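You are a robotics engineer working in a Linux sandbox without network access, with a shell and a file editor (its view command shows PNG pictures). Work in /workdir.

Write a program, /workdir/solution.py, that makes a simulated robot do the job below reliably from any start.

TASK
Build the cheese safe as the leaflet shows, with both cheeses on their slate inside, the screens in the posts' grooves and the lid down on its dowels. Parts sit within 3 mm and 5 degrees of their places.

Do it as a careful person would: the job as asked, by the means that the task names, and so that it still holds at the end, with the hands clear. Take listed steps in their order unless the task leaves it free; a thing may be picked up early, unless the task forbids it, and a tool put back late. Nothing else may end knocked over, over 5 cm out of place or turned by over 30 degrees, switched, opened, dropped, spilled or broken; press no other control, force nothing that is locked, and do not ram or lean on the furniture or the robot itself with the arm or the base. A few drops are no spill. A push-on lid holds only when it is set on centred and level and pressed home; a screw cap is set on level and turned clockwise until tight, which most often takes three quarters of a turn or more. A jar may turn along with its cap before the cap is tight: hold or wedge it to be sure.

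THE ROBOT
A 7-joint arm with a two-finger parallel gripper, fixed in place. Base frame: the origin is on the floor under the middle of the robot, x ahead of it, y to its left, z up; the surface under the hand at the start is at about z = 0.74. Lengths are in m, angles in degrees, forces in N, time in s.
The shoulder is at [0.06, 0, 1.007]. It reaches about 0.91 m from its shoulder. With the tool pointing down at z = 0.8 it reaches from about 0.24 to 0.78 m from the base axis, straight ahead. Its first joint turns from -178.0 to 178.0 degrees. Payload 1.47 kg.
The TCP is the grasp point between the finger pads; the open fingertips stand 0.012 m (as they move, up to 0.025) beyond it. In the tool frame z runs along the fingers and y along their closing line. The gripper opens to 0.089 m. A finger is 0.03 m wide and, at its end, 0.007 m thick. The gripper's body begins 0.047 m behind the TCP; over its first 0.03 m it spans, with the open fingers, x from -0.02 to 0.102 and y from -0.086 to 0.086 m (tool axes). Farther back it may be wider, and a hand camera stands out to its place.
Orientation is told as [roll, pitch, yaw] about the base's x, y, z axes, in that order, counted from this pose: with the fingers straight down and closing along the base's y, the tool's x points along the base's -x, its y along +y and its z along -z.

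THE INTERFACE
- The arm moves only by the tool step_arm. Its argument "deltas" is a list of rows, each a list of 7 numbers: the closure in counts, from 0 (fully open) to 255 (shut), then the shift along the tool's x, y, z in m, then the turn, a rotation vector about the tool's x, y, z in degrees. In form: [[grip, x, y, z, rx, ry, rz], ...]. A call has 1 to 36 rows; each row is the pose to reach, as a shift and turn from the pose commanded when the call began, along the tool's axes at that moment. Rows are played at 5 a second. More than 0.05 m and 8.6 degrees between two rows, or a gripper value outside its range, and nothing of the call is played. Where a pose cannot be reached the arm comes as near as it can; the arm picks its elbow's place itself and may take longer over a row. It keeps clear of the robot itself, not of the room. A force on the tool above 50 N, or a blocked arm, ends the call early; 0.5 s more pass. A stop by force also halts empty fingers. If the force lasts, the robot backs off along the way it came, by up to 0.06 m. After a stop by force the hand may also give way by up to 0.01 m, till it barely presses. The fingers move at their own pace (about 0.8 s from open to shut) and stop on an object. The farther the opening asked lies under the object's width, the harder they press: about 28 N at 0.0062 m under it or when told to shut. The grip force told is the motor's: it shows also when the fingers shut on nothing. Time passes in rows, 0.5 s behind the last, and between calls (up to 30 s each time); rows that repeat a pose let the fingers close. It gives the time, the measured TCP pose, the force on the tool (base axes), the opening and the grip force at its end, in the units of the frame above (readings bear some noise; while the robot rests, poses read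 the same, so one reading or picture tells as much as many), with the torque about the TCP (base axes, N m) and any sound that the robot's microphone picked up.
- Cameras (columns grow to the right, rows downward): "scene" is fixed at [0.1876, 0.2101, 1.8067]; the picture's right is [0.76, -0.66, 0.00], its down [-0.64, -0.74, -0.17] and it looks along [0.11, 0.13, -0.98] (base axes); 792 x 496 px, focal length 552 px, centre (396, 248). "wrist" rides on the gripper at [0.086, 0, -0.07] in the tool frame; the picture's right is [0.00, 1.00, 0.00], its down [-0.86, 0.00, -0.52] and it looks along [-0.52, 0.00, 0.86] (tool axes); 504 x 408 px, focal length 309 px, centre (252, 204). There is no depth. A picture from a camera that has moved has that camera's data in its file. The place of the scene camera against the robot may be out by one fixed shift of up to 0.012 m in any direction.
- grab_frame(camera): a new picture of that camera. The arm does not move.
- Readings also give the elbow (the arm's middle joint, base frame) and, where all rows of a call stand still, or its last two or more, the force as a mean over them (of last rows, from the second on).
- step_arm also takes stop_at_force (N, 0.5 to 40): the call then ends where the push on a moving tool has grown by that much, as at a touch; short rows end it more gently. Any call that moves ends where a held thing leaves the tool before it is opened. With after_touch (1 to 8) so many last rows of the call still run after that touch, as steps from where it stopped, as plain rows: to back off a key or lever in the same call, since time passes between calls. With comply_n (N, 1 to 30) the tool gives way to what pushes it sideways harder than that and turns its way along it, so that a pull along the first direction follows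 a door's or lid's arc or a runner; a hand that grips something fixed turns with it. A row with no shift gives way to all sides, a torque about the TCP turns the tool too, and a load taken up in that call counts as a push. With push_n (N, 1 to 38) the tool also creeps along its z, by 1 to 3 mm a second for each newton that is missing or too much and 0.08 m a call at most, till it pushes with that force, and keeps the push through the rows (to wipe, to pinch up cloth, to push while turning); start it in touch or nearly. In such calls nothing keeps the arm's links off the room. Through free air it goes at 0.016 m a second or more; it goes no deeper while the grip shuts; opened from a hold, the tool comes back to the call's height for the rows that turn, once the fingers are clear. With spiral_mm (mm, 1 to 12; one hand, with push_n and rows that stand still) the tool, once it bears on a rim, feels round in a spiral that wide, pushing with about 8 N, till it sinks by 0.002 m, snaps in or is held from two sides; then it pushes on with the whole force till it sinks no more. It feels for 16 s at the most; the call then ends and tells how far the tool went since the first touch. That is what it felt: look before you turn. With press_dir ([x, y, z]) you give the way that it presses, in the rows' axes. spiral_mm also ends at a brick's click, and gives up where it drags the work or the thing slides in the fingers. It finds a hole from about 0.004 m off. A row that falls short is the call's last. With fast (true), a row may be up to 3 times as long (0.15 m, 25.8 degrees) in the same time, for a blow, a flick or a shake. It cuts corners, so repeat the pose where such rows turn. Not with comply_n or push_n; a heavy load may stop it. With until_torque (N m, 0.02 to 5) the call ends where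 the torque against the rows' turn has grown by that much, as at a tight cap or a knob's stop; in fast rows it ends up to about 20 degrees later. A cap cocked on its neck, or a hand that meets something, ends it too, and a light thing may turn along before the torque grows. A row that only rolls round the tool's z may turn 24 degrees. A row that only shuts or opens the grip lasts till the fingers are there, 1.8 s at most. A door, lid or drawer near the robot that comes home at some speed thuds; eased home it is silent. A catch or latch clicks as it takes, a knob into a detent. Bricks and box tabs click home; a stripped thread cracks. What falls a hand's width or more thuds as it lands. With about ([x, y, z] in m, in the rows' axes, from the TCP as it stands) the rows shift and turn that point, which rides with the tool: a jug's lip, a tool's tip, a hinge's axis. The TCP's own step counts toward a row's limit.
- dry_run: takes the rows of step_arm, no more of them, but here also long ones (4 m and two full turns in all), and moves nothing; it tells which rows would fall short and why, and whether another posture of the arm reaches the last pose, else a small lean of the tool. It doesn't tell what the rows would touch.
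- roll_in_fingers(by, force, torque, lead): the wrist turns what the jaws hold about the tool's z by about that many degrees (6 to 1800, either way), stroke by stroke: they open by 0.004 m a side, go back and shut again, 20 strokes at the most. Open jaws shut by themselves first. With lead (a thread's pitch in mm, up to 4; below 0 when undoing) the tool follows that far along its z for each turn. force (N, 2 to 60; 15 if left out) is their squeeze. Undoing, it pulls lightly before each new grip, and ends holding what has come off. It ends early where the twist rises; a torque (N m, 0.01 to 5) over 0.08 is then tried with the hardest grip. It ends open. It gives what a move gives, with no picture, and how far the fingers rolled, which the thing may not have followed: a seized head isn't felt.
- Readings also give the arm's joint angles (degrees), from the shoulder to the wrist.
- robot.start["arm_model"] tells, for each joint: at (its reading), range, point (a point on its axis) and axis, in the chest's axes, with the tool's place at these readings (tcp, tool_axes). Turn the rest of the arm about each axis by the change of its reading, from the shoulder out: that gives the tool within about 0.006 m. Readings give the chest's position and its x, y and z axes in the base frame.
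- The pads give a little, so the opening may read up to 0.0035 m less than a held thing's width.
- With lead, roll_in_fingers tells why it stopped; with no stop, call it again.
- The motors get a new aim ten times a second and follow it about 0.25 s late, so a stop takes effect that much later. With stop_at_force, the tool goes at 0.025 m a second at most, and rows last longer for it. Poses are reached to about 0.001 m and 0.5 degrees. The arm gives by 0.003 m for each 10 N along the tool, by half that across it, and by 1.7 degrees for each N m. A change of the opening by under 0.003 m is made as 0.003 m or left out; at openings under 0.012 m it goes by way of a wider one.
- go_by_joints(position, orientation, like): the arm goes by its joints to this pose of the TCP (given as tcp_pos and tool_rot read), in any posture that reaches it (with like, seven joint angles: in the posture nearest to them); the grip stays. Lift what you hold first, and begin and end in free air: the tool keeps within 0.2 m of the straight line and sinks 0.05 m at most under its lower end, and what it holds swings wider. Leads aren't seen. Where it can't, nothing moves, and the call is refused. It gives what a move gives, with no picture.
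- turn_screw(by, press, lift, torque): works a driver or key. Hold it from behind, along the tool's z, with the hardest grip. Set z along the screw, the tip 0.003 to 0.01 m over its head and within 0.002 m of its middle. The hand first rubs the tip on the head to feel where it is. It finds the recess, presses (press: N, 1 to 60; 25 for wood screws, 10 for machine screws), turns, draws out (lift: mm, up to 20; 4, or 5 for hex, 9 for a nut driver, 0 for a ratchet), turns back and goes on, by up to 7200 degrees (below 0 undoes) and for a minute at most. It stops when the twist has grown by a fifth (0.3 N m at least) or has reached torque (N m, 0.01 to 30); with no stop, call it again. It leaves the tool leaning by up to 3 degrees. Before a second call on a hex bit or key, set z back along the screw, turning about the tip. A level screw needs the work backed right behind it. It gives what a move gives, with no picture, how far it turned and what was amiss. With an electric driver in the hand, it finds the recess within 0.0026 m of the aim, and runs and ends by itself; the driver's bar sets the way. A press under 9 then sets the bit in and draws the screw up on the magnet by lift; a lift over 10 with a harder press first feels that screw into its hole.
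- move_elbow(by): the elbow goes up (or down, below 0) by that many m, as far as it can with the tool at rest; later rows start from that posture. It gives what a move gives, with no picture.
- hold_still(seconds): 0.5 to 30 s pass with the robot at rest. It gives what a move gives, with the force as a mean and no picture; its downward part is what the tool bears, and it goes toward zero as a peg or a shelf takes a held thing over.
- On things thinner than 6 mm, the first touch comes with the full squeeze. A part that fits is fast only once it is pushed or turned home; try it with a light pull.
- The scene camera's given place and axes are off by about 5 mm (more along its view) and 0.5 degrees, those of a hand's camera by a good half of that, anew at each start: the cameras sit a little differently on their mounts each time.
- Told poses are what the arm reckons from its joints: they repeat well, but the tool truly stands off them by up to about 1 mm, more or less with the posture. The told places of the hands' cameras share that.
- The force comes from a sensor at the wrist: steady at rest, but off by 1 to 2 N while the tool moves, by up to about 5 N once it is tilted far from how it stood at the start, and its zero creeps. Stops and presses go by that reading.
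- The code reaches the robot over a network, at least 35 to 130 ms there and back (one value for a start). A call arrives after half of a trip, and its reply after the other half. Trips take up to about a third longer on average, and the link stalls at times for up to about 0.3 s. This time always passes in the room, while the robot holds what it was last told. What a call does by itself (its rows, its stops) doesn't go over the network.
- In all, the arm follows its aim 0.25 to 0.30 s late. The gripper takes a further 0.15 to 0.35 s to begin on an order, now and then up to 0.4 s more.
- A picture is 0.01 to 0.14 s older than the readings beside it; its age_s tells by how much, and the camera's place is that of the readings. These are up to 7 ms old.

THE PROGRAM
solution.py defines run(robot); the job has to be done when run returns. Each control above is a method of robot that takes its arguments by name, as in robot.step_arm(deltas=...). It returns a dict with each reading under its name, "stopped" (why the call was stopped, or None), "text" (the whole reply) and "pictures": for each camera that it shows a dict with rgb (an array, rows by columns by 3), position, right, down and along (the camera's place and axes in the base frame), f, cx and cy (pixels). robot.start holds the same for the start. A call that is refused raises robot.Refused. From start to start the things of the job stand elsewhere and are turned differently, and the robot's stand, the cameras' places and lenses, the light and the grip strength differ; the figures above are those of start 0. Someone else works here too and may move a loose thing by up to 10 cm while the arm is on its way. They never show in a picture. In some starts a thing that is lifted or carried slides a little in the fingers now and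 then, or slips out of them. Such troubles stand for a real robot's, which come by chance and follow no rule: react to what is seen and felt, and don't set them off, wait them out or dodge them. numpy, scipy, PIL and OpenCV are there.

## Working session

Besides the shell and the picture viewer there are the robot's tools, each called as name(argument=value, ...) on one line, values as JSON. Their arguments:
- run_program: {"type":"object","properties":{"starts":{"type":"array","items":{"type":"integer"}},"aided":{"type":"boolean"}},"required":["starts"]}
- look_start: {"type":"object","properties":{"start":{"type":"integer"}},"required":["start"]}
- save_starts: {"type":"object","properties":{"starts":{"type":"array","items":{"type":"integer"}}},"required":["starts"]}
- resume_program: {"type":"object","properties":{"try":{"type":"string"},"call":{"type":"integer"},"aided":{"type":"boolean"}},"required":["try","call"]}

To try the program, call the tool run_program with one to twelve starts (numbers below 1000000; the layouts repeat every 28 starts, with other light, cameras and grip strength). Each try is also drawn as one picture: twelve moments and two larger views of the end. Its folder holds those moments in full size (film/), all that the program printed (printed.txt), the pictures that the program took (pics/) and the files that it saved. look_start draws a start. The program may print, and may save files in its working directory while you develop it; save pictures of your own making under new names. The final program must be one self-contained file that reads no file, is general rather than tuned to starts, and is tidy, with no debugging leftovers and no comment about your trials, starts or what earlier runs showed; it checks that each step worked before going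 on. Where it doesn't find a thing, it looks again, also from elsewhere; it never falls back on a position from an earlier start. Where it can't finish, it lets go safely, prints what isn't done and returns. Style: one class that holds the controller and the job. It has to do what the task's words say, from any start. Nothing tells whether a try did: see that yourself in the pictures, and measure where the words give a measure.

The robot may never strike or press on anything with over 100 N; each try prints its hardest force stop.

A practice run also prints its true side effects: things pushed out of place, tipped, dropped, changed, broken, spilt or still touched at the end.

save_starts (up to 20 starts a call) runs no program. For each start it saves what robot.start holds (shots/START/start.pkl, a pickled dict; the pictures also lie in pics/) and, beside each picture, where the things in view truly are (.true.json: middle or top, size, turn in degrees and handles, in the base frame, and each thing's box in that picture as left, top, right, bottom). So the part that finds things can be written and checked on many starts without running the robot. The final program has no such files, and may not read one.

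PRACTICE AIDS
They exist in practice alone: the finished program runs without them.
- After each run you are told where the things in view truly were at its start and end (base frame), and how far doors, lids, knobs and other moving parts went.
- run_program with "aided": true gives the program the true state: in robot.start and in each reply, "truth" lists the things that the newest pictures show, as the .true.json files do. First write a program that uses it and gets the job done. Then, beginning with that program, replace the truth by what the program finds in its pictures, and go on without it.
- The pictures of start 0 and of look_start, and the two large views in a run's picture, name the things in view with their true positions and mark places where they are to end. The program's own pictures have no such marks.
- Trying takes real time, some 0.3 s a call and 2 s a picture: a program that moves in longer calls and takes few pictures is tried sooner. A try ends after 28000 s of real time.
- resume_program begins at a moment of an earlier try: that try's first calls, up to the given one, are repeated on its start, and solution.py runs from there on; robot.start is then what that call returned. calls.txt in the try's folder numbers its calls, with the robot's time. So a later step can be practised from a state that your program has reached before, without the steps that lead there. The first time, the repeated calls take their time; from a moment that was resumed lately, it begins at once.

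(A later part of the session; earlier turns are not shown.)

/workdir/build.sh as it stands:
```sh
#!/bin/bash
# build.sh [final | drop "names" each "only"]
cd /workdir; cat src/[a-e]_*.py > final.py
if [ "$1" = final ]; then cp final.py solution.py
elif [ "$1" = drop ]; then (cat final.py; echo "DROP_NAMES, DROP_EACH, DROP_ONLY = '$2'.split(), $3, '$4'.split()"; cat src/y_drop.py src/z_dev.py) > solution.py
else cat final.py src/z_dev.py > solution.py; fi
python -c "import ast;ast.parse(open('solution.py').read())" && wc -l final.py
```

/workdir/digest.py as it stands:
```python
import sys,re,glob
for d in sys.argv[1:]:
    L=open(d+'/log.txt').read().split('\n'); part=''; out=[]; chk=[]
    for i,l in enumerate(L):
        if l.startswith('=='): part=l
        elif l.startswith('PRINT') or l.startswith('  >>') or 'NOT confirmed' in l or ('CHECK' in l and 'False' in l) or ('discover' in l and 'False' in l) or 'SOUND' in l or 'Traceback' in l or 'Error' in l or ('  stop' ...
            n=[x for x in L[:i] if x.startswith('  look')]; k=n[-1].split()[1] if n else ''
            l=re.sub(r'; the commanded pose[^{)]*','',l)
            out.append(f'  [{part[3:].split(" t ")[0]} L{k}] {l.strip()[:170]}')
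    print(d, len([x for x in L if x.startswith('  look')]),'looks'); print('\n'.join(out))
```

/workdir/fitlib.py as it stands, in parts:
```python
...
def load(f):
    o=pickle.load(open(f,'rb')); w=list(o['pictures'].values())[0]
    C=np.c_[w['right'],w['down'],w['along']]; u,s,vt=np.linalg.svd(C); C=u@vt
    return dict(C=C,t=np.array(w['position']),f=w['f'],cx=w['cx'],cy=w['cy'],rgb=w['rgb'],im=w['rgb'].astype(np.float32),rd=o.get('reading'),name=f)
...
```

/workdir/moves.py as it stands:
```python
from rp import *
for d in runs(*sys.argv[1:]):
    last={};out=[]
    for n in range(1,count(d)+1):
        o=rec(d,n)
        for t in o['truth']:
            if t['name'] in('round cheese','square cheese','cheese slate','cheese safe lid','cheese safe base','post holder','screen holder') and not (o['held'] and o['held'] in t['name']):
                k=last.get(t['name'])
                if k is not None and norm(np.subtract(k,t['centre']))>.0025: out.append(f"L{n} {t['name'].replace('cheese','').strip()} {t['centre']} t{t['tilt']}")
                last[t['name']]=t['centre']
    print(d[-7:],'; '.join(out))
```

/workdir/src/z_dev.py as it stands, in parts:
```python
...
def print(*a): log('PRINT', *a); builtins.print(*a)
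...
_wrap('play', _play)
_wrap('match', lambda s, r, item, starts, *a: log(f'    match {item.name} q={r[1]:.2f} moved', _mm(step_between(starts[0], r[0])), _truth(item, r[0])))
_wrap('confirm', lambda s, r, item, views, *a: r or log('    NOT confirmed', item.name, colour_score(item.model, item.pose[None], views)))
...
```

run_program(starts=[3,4,6,7,8,9,10,23], aided=true)

```text
start 3: the program crashed; ended at 16 s after 12 calls; force stops 0; side effects: none; picture: runs/022_start3/film.png
truly, at the start (base frame, m): cheese safe base middle [0.363, 0.437, 0.75], turned -108.0 degrees; grooved post middle [-0.001, 0.61, 0.818], turned -57.0 degrees; grooved post middle [0.031, 0.562, 0.818], turned -57.0 degrees; grooved post middle [0.062, 0.513, 0.818], turned -57.0 degrees; grooved post middle [0.094, 0.464, 0.818], turned -57.0 degrees; short screen middle [0.2, 0.617, 0.805], turned -44.0 degrees; short screen middle [0.228, 0.646, 0.805], turned -44.0 degrees; long screen middle [0.256, 0.675, 0.805], turned -44.0 degrees; long screen middle [0.284, 0.703, 0.805], turned -44.0 degrees; cheese slate middle [0.408, 0.133, 0.775], turned -58.0 degrees; round cheese middle [0.184, 0.304, 0.755], turned 130.0 degrees; square cheese middle [0.479, 0.011, 0.753], turned -21.0 degrees; cheese safe lid middle [0.592, 0.193, 0.762], turned -48.0 degrees; post holder middle [0.047, 0.537, 0.75], turned -57.0 degrees; screen holder middle [0.242, 0.66, 0.754], turned -44.0 degrees
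truly, at the end (base frame, m): cheese safe base middle [0.363, 0.437, 0.75], turned -108.0 degrees; grooved post middle [-0.001, 0.61, 0.818], turned -57.0 degrees; grooved post middle [0.031, 0.562, 0.818], turned -57.0 degrees; grooved post middle [0.062, 0.513, 0.818], turned -57.0 degrees; grooved post middle [0.094, 0.464, 0.818], turned -57.0 degrees; short screen middle [0.2, 0.617, 0.805], turned -44.0 degrees; short screen middle [0.228, 0.646, 0.805], turned -44.0 degrees; long screen middle [0.256, 0.675, 0.805], turned -44.0 degrees; long screen middle [0.284, 0.703, 0.805], turned -44.0 degrees; cheese slate middle [0.408, 0.133, 0.775], turned -58.0 degrees; round cheese middle [0.184, 0.304, 0.755], turned 130.0 degrees; square cheese middle [0.479, 0.011, 0.753], turned -21.0 degrees; cheese safe lid middle [0.592, 0.193, 0.762], turned -48.0 degrees
Traceback (most recent call last):
  File "solution.py", line 1413, in run
    try: CheeseSafeBuilder(robot).run()
         ~~~~~~~~~~~~~~~~~~~~~~~~~~~~^^
  File "solution.py", line 1316, in run
    self.survey()
    ~~~~~~~~~~~^^
  File "solution.py", line 970, in survey
    if not self.discover(self.base, views):
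           ~~~~~~~~~~~~~^^^^^^^^^^^^^^^^^^
  File "solution.py", line 1379, in g
    r = f(self, *a, **k)
  File "solution.py", line 920, in discover
    for sighting in self.sightings(item, views, near):
                    ~~~~~~~~~~~~~~^^^^^^^^^^^^^^^^^^^
  File "solution.py", line 905, in sightings
    T, share = self.match(item, starts, views, spread, level, whole=True)
               ~~~~~~~~~~^^^^^^^^^^^^^^^^^^^^^^^^^^^^^^^^^^^^^^^^^^^^^^^^
  File "solution.py", line 1380, in g
    if after: after(self, r, *a, **k)
              ~~~~~^^^^^^^^^^^^^^^^^^
TypeError: <lambda>() got an unexpected keyword argument 'whole'

start 4: the program crashed; ended at 17 s after 12 calls; force stops 0; side effects: none; picture: runs/022_start4/film.png
truly, at the start (base frame, m): cheese safe base middle [0.409, 0.398, 0.75], turned 145.0 degrees; grooved post middle [0.089, 0.619, 0.818], turned -40.0 degrees; grooved post middle [0.134, 0.582, 0.818], turned -40.0 degrees; grooved post middle [0.178, 0.545, 0.818], turned -40.0 degrees; grooved post middle [0.223, 0.508, 0.818], turned -40.0 degrees; short screen middle [0.256, 0.616, 0.805], turned -60.0 degrees; short screen middle [0.291, 0.636, 0.805], turned -60.0 degrees; long screen middle [0.326, 0.656, 0.805], turned -60.0 degrees; long screen middle [0.36, 0.676, 0.805], turned -60.0 degrees; cheese slate middle [0.417, 0.131, 0.775], turned -63.0 degrees; round cheese middle [0.323, 0.227, 0.755], turned 0.0 degrees; square cheese middle [0.516, -0.043, 0.753], turned -148.0 degrees; cheese safe lid middle [0.613, 0.206, 0.762], turned -51.0 degrees; post holder middle [0.156, 0.564, 0.75], turned -40.0 degrees; screen holder middle [0.308, 0.646, 0.754], turned -60.0 degrees
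truly, at the end (base frame, m): cheese safe base middle [0.409, 0.398, 0.75], turned 145.0 degrees; grooved post middle [0.089, 0.619, 0.818], turned -40.0 degrees; grooved post middle [0.134, 0.582, 0.818], turned -40.0 degrees; grooved post middle [0.178, 0.545, 0.818], turned -40.0 degrees; grooved post middle [0.223, 0.508, 0.818], turned -40.0 degrees; short screen middle [0.256, 0.616, 0.805], turned -60.0 degrees; short screen middle [0.291, 0.636, 0.805], turned -60.0 degrees; long screen middle [0.326, 0.656, 0.805], turned -60.0 degrees; long screen middle [0.36, 0.676, 0.805], turned -60.0 degrees; cheese slate middle [0.417, 0.131, 0.775], turned -63.0 degrees; round cheese middle [0.323, 0.227, 0.755], turned 0.0 degrees; square cheese middle [0.516, -0.043, 0.753], turned -148.0 degrees; cheese safe lid middle [0.613, 0.206, 0.762], turned -51.0 degrees
Traceback (most recent call last):
  File "solution.py", line 1413, in run
    try: CheeseSafeBuilder(robot).run()
         ~~~~~~~~~~~~~~~~~~~~~~~~~~~~^^
  File "solution.py", line 1316, in run
    self.survey()
    ~~~~~~~~~~~^^
  File "solution.py", line 970, in survey
    if not self.discover(self.base, views):
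           ~~~~~~~~~~~~~^^^^^^^^^^^^^^^^^^
  File "solution.py", line 1379, in g
    r = f(self, *a, **k)
  File "solution.py", line 920, in discover
    for sighting in self.sightings(item, views, near):
                    ~~~~~~~~~~~~~~^^^^^^^^^^^^^^^^^^^
  File "solution.py", line 905, in sightings
    T, share = self.match(item, starts, views, spread, level, whole=True)
               ~~~~~~~~~~^^^^^^^^^^^^^^^^^^^^^^^^^^^^^^^^^^^^^^^^^^^^^^^^
  File "solution.py", line 1380, in g
    if after: after(self, r, *a, **k)
              ~~~~~^^^^^^^^^^^^^^^^^^
TypeError: <lambda>() got an unexpected keyword argument 'whole'

start 6: the program crashed; ended at 18 s after 12 calls; force stops 0; side effects: none; picture: runs/022_start6/film.png
truly, at the start (base frame, m): cheese safe base middle [0.46, 0.313, 0.75], turned -155.0 degrees; grooved post middle [0.116, 0.541, 0.818], turned -46.0 degrees; grooved post middle [0.156, 0.499, 0.818], turned -46.0 degrees; grooved post middle [0.196, 0.457, 0.818], turned -46.0 degrees; grooved post middle [0.236, 0.416, 0.818], turned -46.0 degrees; short screen middle [0.252, 0.538, 0.805], turned -49.0 degrees; short screen middle [0.283, 0.564, 0.805], turned -49.0 degrees; long screen middle [0.313, 0.59, 0.805], turned -49.0 degrees; long screen middle [0.343, 0.616, 0.805], turned -49.0 degrees; cheese slate middle [0.474, 0.075, 0.775], turned -55.0 degrees; round cheese middle [0.553, -0.107, 0.755], turned 106.0 degrees; square cheese middle [0.588, -0.037, 0.753], turned 137.0 degrees; cheese safe lid middle [0.699, 0.132, 0.762], turned -72.0 degrees
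truly, at the end (base frame, m): cheese safe base middle [0.46, 0.313, 0.75], turned -155.0 degrees; grooved post middle [0.116, 0.541, 0.818], turned -46.0 degrees; grooved post middle [0.156, 0.499, 0.818], turned -46.0 degrees; grooved post middle [0.196, 0.457, 0.818], turned -46.0 degrees; grooved post middle [0.236, 0.416, 0.818], turned -46.0 degrees; short screen middle [0.252, 0.538, 0.805], turned -49.0 degrees; short screen middle [0.283, 0.564, 0.805], turned -49.0 degrees; long screen middle [0.313, 0.59, 0.805], turned -49.0 degrees; long screen middle [0.343, 0.616, 0.805], turned -49.0 degrees; cheese slate middle [0.474, 0.075, 0.775], turned -55.0 degrees; round cheese middle [0.553, -0.107, 0.755], turned 106.0 degrees; square cheese middle [0.588, -0.037, 0.753], turned 137.0 degrees; cheese safe lid middle [0.699, 0.132, 0.762], turned -72.0 degrees
Traceback (most recent call last):
  File "solution.py", line 1413, in run
    try: CheeseSafeBuilder(robot).run()
         ~~~~~~~~~~~~~~~~~~~~~~~~~~~~^^
  File "solution.py", line 1316, in run
    self.survey()
    ~~~~~~~~~~~^^
  File "solution.py", line 970, in survey
    if not self.discover(self.base, views):
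           ~~~~~~~~~~~~~^^^^^^^^^^^^^^^^^^
  File "solution.py", line 1379, in g
    r = f(self, *a, **k)
  File "solution.py", line 920, in discover
    for sighting in self.sightings(item, views, near):
                    ~~~~~~~~~~~~~~^^^^^^^^^^^^^^^^^^^
  File "solution.py", line 905, in sightings
    T, share = self.match(item, starts, views, spread, level, whole=True)
               ~~~~~~~~~~^^^^^^^^^^^^^^^^^^^^^^^^^^^^^^^^^^^^^^^^^^^^^^^^
  File "solution.py", line 1380, in g
    if after: after(self, r, *a, **k)
              ~~~~~^^^^^^^^^^^^^^^^^^
TypeError: <lambda>() got an unexpected keyword argument 'whole'

start 7: the program crashed; ended at 17 s after 12 calls; force stops 0; side effects: none; picture: runs/022_start7/film.png
truly, at the start (base frame, m): cheese safe base middle [0.367, 0.481, 0.75], turned 5.0 degrees; grooved post middle [-0.01, 0.614, 0.818], turned -46.0 degrees; grooved post middle [0.03, 0.572, 0.818], turned -46.0 degrees; grooved post middle [0.07, 0.53, 0.818], turned -46.0 degrees; grooved post middle [0.11, 0.488, 0.818], turned -46.0 degrees; short screen middle [0.109, 0.677, 0.805], turned -51.0 degrees; short screen middle [0.141, 0.702, 0.805], turned -51.0 degrees; long screen middle [0.172, 0.727, 0.805], turned -51.0 degrees; long screen middle [0.203, 0.752, 0.805], turned -51.0 degrees; cheese slate middle [0.427, 0.216, 0.775], turned -43.0 degrees; round cheese middle [0.408, 0.107, 0.755], turned 138.0 degrees; square cheese middle [0.504, 0.055, 0.753], turned -42.0 degrees; cheese safe lid middle [0.632, 0.267, 0.762], turned -136.0 degrees
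truly, at the end (base frame, m): cheese safe base middle [0.367, 0.481, 0.75], turned 5.0 degrees; grooved post middle [-0.01, 0.614, 0.818], turned -46.0 degrees; grooved post middle [0.03, 0.572, 0.818], turned -46.0 degrees; grooved post middle [0.07, 0.53, 0.818], turned -46.0 degrees; grooved post middle [0.11, 0.488, 0.818], turned -46.0 degrees; short screen middle [0.109, 0.677, 0.805], turned -51.0 degrees; short screen middle [0.141, 0.702, 0.805], turned -51.0 degrees; long screen middle [0.172, 0.727, 0.805], turned -51.0 degrees; long screen middle [0.203, 0.752, 0.805], turned -51.0 degrees; cheese slate middle [0.427, 0.216, 0.775], turned -43.0 degrees; round cheese middle [0.408, 0.107, 0.755], turned 138.0 degrees; square cheese middle [0.504, 0.055, 0.753], turned -42.0 degrees; cheese safe lid middle [0.632, 0.267, 0.762], turned -136.0 degrees
Traceback (most recent call last):
  File "solution.py", line 1413, in run
    try: CheeseSafeBuilder(robot).run()
         ~~~~~~~~~~~~~~~~~~~~~~~~~~~~^^
  File "solution.py", line 1316, in run
    self.survey()
    ~~~~~~~~~~~^^
  File "solution.py", line 970, in survey
    if not self.discover(self.base, views):
           ~~~~~~~~~~~~~^^^^^^^^^^^^^^^^^^
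  File "solution.py", line 1379, in g
    r = f(self, *a, **k)
  File "solution.py", line 920, in discover
    for sighting in self.sightings(item, views, near):
                    ~~~~~~~~~~~~~~^^^^^^^^^^^^^^^^^^^
  File "solution.py", line 905, in sightings
    T, share = self.match(item, starts, views, spread, level, whole=True)
               ~~~~~~~~~~^^^^^^^^^^^^^^^^^^^^^^^^^^^^^^^^^^^^^^^^^^^^^^^^
  File "solution.py", line 1380, in g
    if after: after(self, r, *a, **k)
              ~~~~~^^^^^^^^^^^^^^^^^^
TypeError: <lambda>() got an unexpected keyword argument 'whole'

start 8: the program crashed; ended at 18 s after 12 calls; force stops 0; side effects: none; picture: runs/022_start8/film.png
truly, at the start (base frame, m): cheese safe base middle [0.482, 0.165, 0.75], turned -93.0 degrees; grooved post middle [0.305, 0.534, 0.818], turned -86.0 degrees; grooved post middle [0.309, 0.476, 0.818], turned -86.0 degrees; grooved post middle [0.312, 0.418, 0.818], turned -86.0 degrees; grooved post middle [0.316, 0.36, 0.818], turned -86.0 degrees; short screen middle [0.435, 0.492, 0.805], turned -93.0 degrees; short screen middle [0.475, 0.49, 0.805], turned -93.0 degrees; long screen middle [0.515, 0.488, 0.805], turned -93.0 degrees; long screen middle [0.555, 0.486, 0.805], turned -93.0 degrees; cheese slate middle [0.392, -0.046, 0.775], turned -165.0 degrees; round cheese middle [0.453, -0.167, 0.755], turned 28.0 degrees; square cheese middle [0.442, -0.253, 0.753], turned -101.0 degrees; cheese safe lid middle [0.615, -0.128, 0.762], turned 9.0 degrees; post holder middle [0.311, 0.447, 0.75], turned -86.0 degrees; screen holder middle [0.495, 0.489, 0.754], turned -93.0 degrees; cheese safe leaflet middle [0.791, 0.295, 0.873], turned -83.0 degrees
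truly, at the end (base frame, m): cheese safe base middle [0.482, 0.165, 0.75], turned -93.0 degrees; grooved post middle [0.305, 0.534, 0.818], turned -86.0 degrees; grooved post middle [0.309, 0.476, 0.818], turned -86.0 degrees; grooved post middle [0.312, 0.418, 0.818], turned -86.0 degrees; grooved post middle [0.316, 0.36, 0.818], turned -86.0 degrees; short screen middle [0.435, 0.492, 0.805], turned -93.0 degrees; short screen middle [0.475, 0.49, 0.805], turned -93.0 degrees; long screen middle [0.515, 0.488, 0.805], turned -93.0 degrees; long screen middle [0.555, 0.486, 0.805], turned -93.0 degrees; cheese slate middle [0.392, -0.046, 0.775], turned -165.0 degrees; round cheese middle [0.453, -0.167, 0.755], turned 28.0 degrees; square cheese middle [0.442, -0.253, 0.753], turned -101.0 degrees; cheese safe lid middle [0.615, -0.128, 0.762], turned 9.0 degrees
Traceback (most recent call last):
  File "solution.py", line 1413, in run
    try: CheeseSafeBuilder(robot).run()
         ~~~~~~~~~~~~~~~~~~~~~~~~~~~~^^
  File "solution.py", line 1316, in run
    self.survey()
    ~~~~~~~~~~~^^
  File "solution.py", line 970, in survey
    if not self.discover(self.base, views):
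           ~~~~~~~~~~~~~^^^^^^^^^^^^^^^^^^
  File "solution.py", line 1379, in g
    r = f(self, *a, **k)
  File "solution.py", line 920, in discover
    for sighting in self.sightings(item, views, near):
                    ~~~~~~~~~~~~~~^^^^^^^^^^^^^^^^^^^
  File "solution.py", line 905, in sightings
    T, share = self.match(item, starts, views, spread, level, whole=True)
               ~~~~~~~~~~^^^^^^^^^^^^^^^^^^^^^^^^^^^^^^^^^^^^^^^^^^^^^^^^
  File "solution.py", line 1380, in g
    if after: after(self, r, *a, **k)
              ~~~~~^^^^^^^^^^^^^^^^^^
TypeError: <lambda>() got an unexpected keyword argument 'whole'

start 9: the program crashed; ended at 17 s after 12 calls; force stops 0; side effects: none; picture: runs/022_start9/film.png
truly, at the start (base frame, m): cheese safe base middle [0.345, 0.394, 0.75], turned -60.0 degrees; grooved post middle [0.025, 0.624, 0.818], turned -42.0 degrees; grooved post middle [0.068, 0.585, 0.818], turned -42.0 degrees; grooved post middle [0.111, 0.546, 0.818], turned -42.0 degrees; grooved post middle [0.154, 0.507, 0.818], turned -42.0 degrees; short screen middle [0.216, 0.627, 0.805], turned -43.0 degrees; short screen middle [0.243, 0.657, 0.805], turned -43.0 degrees; long screen middle [0.27, 0.686, 0.805], turned -43.0 degrees; long screen middle [0.297, 0.715, 0.805], turned -43.0 degrees; cheese slate middle [0.421, 0.141, 0.775], turned 98.0 degrees; round cheese middle [0.451, -0.014, 0.755], turned -127.0 degrees; square cheese middle [0.534, 0.011, 0.753], turned -65.0 degrees; cheese safe lid middle [0.585, 0.224, 0.762], turned -54.0 degrees
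truly, at the end (base frame, m): cheese safe base middle [0.345, 0.394, 0.75], turned -60.0 degrees; grooved post middle [0.025, 0.624, 0.818], turned -42.0 degrees; grooved post middle [0.068, 0.585, 0.818], turned -42.0 degrees; grooved post middle [0.111, 0.546, 0.818], turned -42.0 degrees; grooved post middle [0.154, 0.507, 0.818], turned -42.0 degrees; short screen middle [0.216, 0.627, 0.805], turned -43.0 degrees; short screen middle [0.243, 0.657, 0.805], turned -43.0 degrees; long screen middle [0.27, 0.686, 0.805], turned -43.0 degrees; long screen middle [0.297, 0.715, 0.805], turned -43.0 degrees; cheese slate middle [0.421, 0.141, 0.775], turned 98.0 degrees; round cheese middle [0.451, -0.014, 0.755], turned -127.0 degrees; square cheese middle [0.534, 0.011, 0.753], turned -65.0 degrees; cheese safe lid middle [0.585, 0.224, 0.762], turned -54.0 degrees
Traceback (most recent call last):
  File "solution.py", line 1413, in run
    try: CheeseSafeBuilder(robot).run()
         ~~~~~~~~~~~~~~~~~~~~~~~~~~~~^^
  File "solution.py", line 1316, in run
    self.survey()
    ~~~~~~~~~~~^^
  File "solution.py", line 970, in survey
    if not self.discover(self.base, views):
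           ~~~~~~~~~~~~~^^^^^^^^^^^^^^^^^^
  File "solution.py", line 1379, in g
    r = f(self, *a, **k)
  File "solution.py", line 920, in discover
    for sighting in self.sightings(item, views, near):
                    ~~~~~~~~~~~~~~^^^^^^^^^^^^^^^^^^^
  File "solution.py", line 905, in sightings
    T, share = self.match(item, starts, views, spread, level, whole=True)
               ~~~~~~~~~~^^^^^^^^^^^^^^^^^^^^^^^^^^^^^^^^^^^^^^^^^^^^^^^^
  File "solution.py", line 1380, in g
    if after: after(self, r, *a, **k)
              ~~~~~^^^^^^^^^^^^^^^^^^
TypeError: <lambda>() got an unexpected keyword argument 'whole'

start 10: the program crashed; ended at 18 s after 12 calls; force stops 0; side effects: none; picture: runs/022_start10/film.png
truly, at the start (base frame, m): cheese safe base middle [0.385, 0.32, 0.75], turned 128.0 degrees; grooved post middle [0.081, 0.595, 0.818], turned -45.0 degrees; grooved post middle [0.123, 0.554, 0.818], turned -45.0 degrees; grooved post middle [0.164, 0.513, 0.818], turned -45.0 degrees; grooved post middle [0.205, 0.472, 0.818], turned -45.0 degrees; short screen middle [0.308, 0.564, 0.805], turned -40.0 degrees; short screen middle [0.333, 0.595, 0.805], turned -40.0 degrees; long screen middle [0.359, 0.626, 0.805], turned -40.0 degrees; long screen middle [0.385, 0.656, 0.805], turned -40.0 degrees; cheese slate middle [0.417, 0.098, 0.775], turned -59.0 degrees; round cheese middle [0.365, 0.016, 0.755], turned 131.0 degrees; square cheese middle [0.457, -0.06, 0.753], turned -107.0 degrees; cheese safe lid middle [0.639, 0.101, 0.762], turned -136.0 degrees; cheese safe leaflet middle [0.688, 0.524, 0.873], turned -55.0 degrees; screen holder middle [0.346, 0.61, 0.754], turned -40.0 degrees
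truly, at the end (base frame, m): cheese safe base middle [0.385, 0.32, 0.75], turned 128.0 degrees; grooved post middle [0.081, 0.595, 0.818], turned -45.0 degrees; grooved post middle [0.123, 0.554, 0.818], turned -45.0 degrees; grooved post middle [0.164, 0.513, 0.818], turned -45.0 degrees; grooved post middle [0.205, 0.472, 0.818], turned -45.0 degrees; short screen middle [0.308, 0.564, 0.805], turned -40.0 degrees; short screen middle [0.333, 0.595, 0.805], turned -40.0 degrees; long screen middle [0.359, 0.626, 0.805], turned -40.0 degrees; long screen middle [0.385, 0.656, 0.805], turned -40.0 degrees; cheese slate middle [0.417, 0.098, 0.775], turned -59.0 degrees; round cheese middle [0.365, 0.016, 0.755], turned 131.0 degrees; square cheese middle [0.457, -0.06, 0.753], turned -107.0 degrees; cheese safe lid middle [0.639, 0.101, 0.762], turned -136.0 degrees
Traceback (most recent call last):
  File "solution.py", line 1413, in run
    try: CheeseSafeBuilder(robot).run()
         ~~~~~~~~~~~~~~~~~~~~~~~~~~~~^^
  File "solution.py", line 1316, in run
    self.survey()
    ~~~~~~~~~~~^^
  File "solution.py", line 970, in survey
    if not self.discover(self.base, views):
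           ~~~~~~~~~~~~~^^^^^^^^^^^^^^^^^^
  File "solution.py", line 1379, in g
    r = f(self, *a, **k)
  File "solution.py", line 920, in discover
    for sighting in self.sightings(item, views, near):
                    ~~~~~~~~~~~~~~^^^^^^^^^^^^^^^^^^^
  File "solution.py", line 905, in sightings
    T, share = self.match(item, starts, views, spread, level, whole=True)
               ~~~~~~~~~~^^^^^^^^^^^^^^^^^^^^^^^^^^^^^^^^^^^^^^^^^^^^^^^^
  File "solution.py", line 1380, in g
    if after: after(self, r, *a, **k)
              ~~~~~^^^^^^^^^^^^^^^^^^
TypeError: <lambda>() got an unexpected keyword argument 'whole'

start 23: the program crashed; ended at 17 s after 12 calls; force stops 0; side effects: none; picture: runs/022_start23/film.png
truly, at the start (base frame, m): cheese safe base middle [0.262, 0.485, 0.75], turned 47.0 degrees; grooved post middle [-0.125, 0.576, 0.818], turned -20.0 degrees; grooved post middle [-0.07, 0.556, 0.818], turned -20.0 degrees; grooved post middle [-0.016, 0.536, 0.818], turned -20.0 degrees; grooved post middle [0.039, 0.516, 0.818], turned -20.0 degrees; short screen middle [0.103, 0.617, 0.805], turned -19.0 degrees; short screen middle [0.116, 0.655, 0.805], turned -19.0 degrees; long screen middle [0.129, 0.693, 0.805], turned -19.0 degrees; long screen middle [0.141, 0.73, 0.805], turned -19.0 degrees; cheese slate middle [0.42, 0.198, 0.775], turned 145.0 degrees; round cheese middle [0.576, 0.173, 0.755], turned -172.0 degrees; square cheese middle [0.663, 0.276, 0.753], turned -40.0 degrees; cheese safe lid middle [0.485, 0.398, 0.762], turned -123.0 degrees; post holder middle [-0.043, 0.546, 0.75], turned -20.0 degrees; screen holder middle [0.122, 0.674, 0.754], turned -19.0 degrees
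truly, at the end (base frame, m): cheese safe base middle [0.262, 0.485, 0.75], turned 47.0 degrees; grooved post middle [-0.125, 0.576, 0.818], turned -20.0 degrees; grooved post middle [-0.07, 0.556, 0.818], turned -20.0 degrees; grooved post middle [-0.016, 0.536, 0.818], turned -20.0 degrees; grooved post middle [0.039, 0.516, 0.818], turned -20.0 degrees; short screen middle [0.103, 0.617, 0.805], turned -19.0 degrees; short screen middle [0.116, 0.655, 0.805], turned -19.0 degrees; long screen middle [0.129, 0.693, 0.805], turned -19.0 degrees; long screen middle [0.141, 0.73, 0.805], turned -19.0 degrees; cheese slate middle [0.42, 0.198, 0.775], turned 145.0 degrees; round cheese middle [0.576, 0.173, 0.755], turned -172.0 degrees; square cheese middle [0.663, 0.276, 0.753], turned -40.0 degrees; cheese safe lid middle [0.485, 0.398, 0.762], turned -123.0 degrees
Traceback (most recent call last):
  File "solution.py", line 1413, in run
    try: CheeseSafeBuilder(robot).run()
         ~~~~~~~~~~~~~~~~~~~~~~~~~~~~^^
  File "solution.py", line 1316, in run
    self.survey()
    ~~~~~~~~~~~^^
  File "solution.py", line 970, in survey
    if not self.discover(self.base, views):
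           ~~~~~~~~~~~~~^^^^^^^^^^^^^^^^^^
  File "solution.py", line 1379, in g
    r = f(self, *a, **k)
  File "solution.py", line 920, in discover
    for sighting in self.sightings(item, views, near):
                    ~~~~~~~~~~~~~~^^^^^^^^^^^^^^^^^^^
  File "solution.py", line 905, in sightings
    T, share = self.match(item, starts, views, spread, level, whole=True)
               ~~~~~~~~~~^^^^^^^^^^^^^^^^^^^^^^^^^^^^^^^^^^^^^^^^^^^^^^^^
  File "solution.py", line 1380, in g
    if after: after(self, r, *a, **k)
              ~~~~~^^^^^^^^^^^^^^^^^^
TypeError: <lambda>() got an unexpected keyword argument 'whole'
```

```bash
cd /workdir; python digest.py $(ls -dv runs/022_*) | grep -v "SOUND\|confirmed base\|>> find\|PRACTICE\|is built" | cut -c1-130; python moves.py 022 | sed 's/; /\n/g' | grep -v "t0$" | tr '\n' ';'
```

```text
runs/022_start3 5 looks
  [ L5] Traceback (most recent call last):
  [ L5] TypeError: <lambda>() got an unexpected keyword argument 'whole'
runs/022_start4 5 looks
  [ L5] Traceback (most recent call last):
  [ L5] TypeError: <lambda>() got an unexpected keyword argument 'whole'
runs/022_start6 5 looks
  [ L5] Traceback (most recent call last):
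  [ L5] TypeError: <lambda>() got an unexpected keyword argument 'whole'
runs/022_start7 5 looks
  [ L5] Traceback (most recent call last):
  [ L5] TypeError: <lambda>() got an unexpected keyword argument 'whole'
runs/022_start8 5 looks
  [ L5] Traceback (most recent call last):
  [ L5] TypeError: <lambda>() got an unexpected keyword argument 'whole'
runs/022_start9 5 looks
  [ L5] Traceback (most recent call last):
  [ L5] TypeError: <lambda>() got an unexpected keyword argument 'whole'
runs/022_start10 5 looks
  [ L5] Traceback (most recent call last):
  [ L5] TypeError: <lambda>() got an unexpected keyword argument 'whole'
runs/022_start23 5 looks
  [ L5] Traceback (most recent call last):
  [ L5] TypeError: <lambda>() got an unexpected keyword argument 'whole'
_start3 ;_start4 ;_start6 ;_start7 ;_start8 ;_start9 ;start10 ;start23 ;
```

```bash
cd /workdir && sed -i "s/lambda s, r, item, starts, \*a: log/lambda s, r, item, starts, *a, **k: log/" src/z_dev.py && cat > smoke.py <<'EOF'
"""runs solution.py against a fake arm that replays saved pictures: catches plain crashes only"""
import os,pickle,runpy,cv2,numpy as np,sys
from scipy.spatial.transform import Rotation
os.makedirs('/tmp/smoke',exist_ok=True);os.chdir('/tmp/smoke');G=runpy.run_path('/workdir/solution.py');D='/workdir/runs/020_start26'
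class Done(BaseException): pass
class R:
    class Refused(Exception): pass
    n=0;T=G['pose'](.26,.3,1.06)@G['DOWN'];o=.0889
    def rd(s): return {'t':0,'tcp_pos':s.T[:3,3].tolist(),'tool_rot':Rotation.from_matrix((s.T@G['DOWN'])[:3,:3]).as_euler('xyz',degrees=True).tolist(),'opening':max(s.o,.024),'gripper_force':20*(s.o<.024),'stopped':None,'text':'','joint angles':[0]*7,'force':[0]*3,'wrist_torque':[0]*3}
    def step_arm(s,deltas,**k): s.T=s.T@G['motion'](deltas[-1][1:]);s.o=.0889*(1-deltas[-1][0]/255);return s.rd()
    def go_by_joints(s,position,orientation,like): s.T=G['pose'](*position,*orientation[::-1])@G['DOWN'];return s.rd()
    def move_elbow(s,by): return s.rd()
    def grab_frame(s,camera):
        s.n+=1
        if s.n>int(sys.argv[1]): raise Done
        o=pickle.load(open(f'{D}/L{s.n:03d}.pkl','rb'));o['pictures']['wrist']['rgb']=cv2.imread(f'{D}/L{s.n:03d}.png')[...,::-1].copy();return o
r=R();r.start=r.rd()
try: G['run'](r)
except Done: pass
print('smoke ok',r.n)
EOF
./build.sh drop "slate cheese" 1 "" && python smoke.py 16; rm -rf runs/022_*/L* 
```

```text
1334 final.py
post: it doesn't go home; trying again
post: it isn't seen in the fingers; trying again
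smoke ok 17
```

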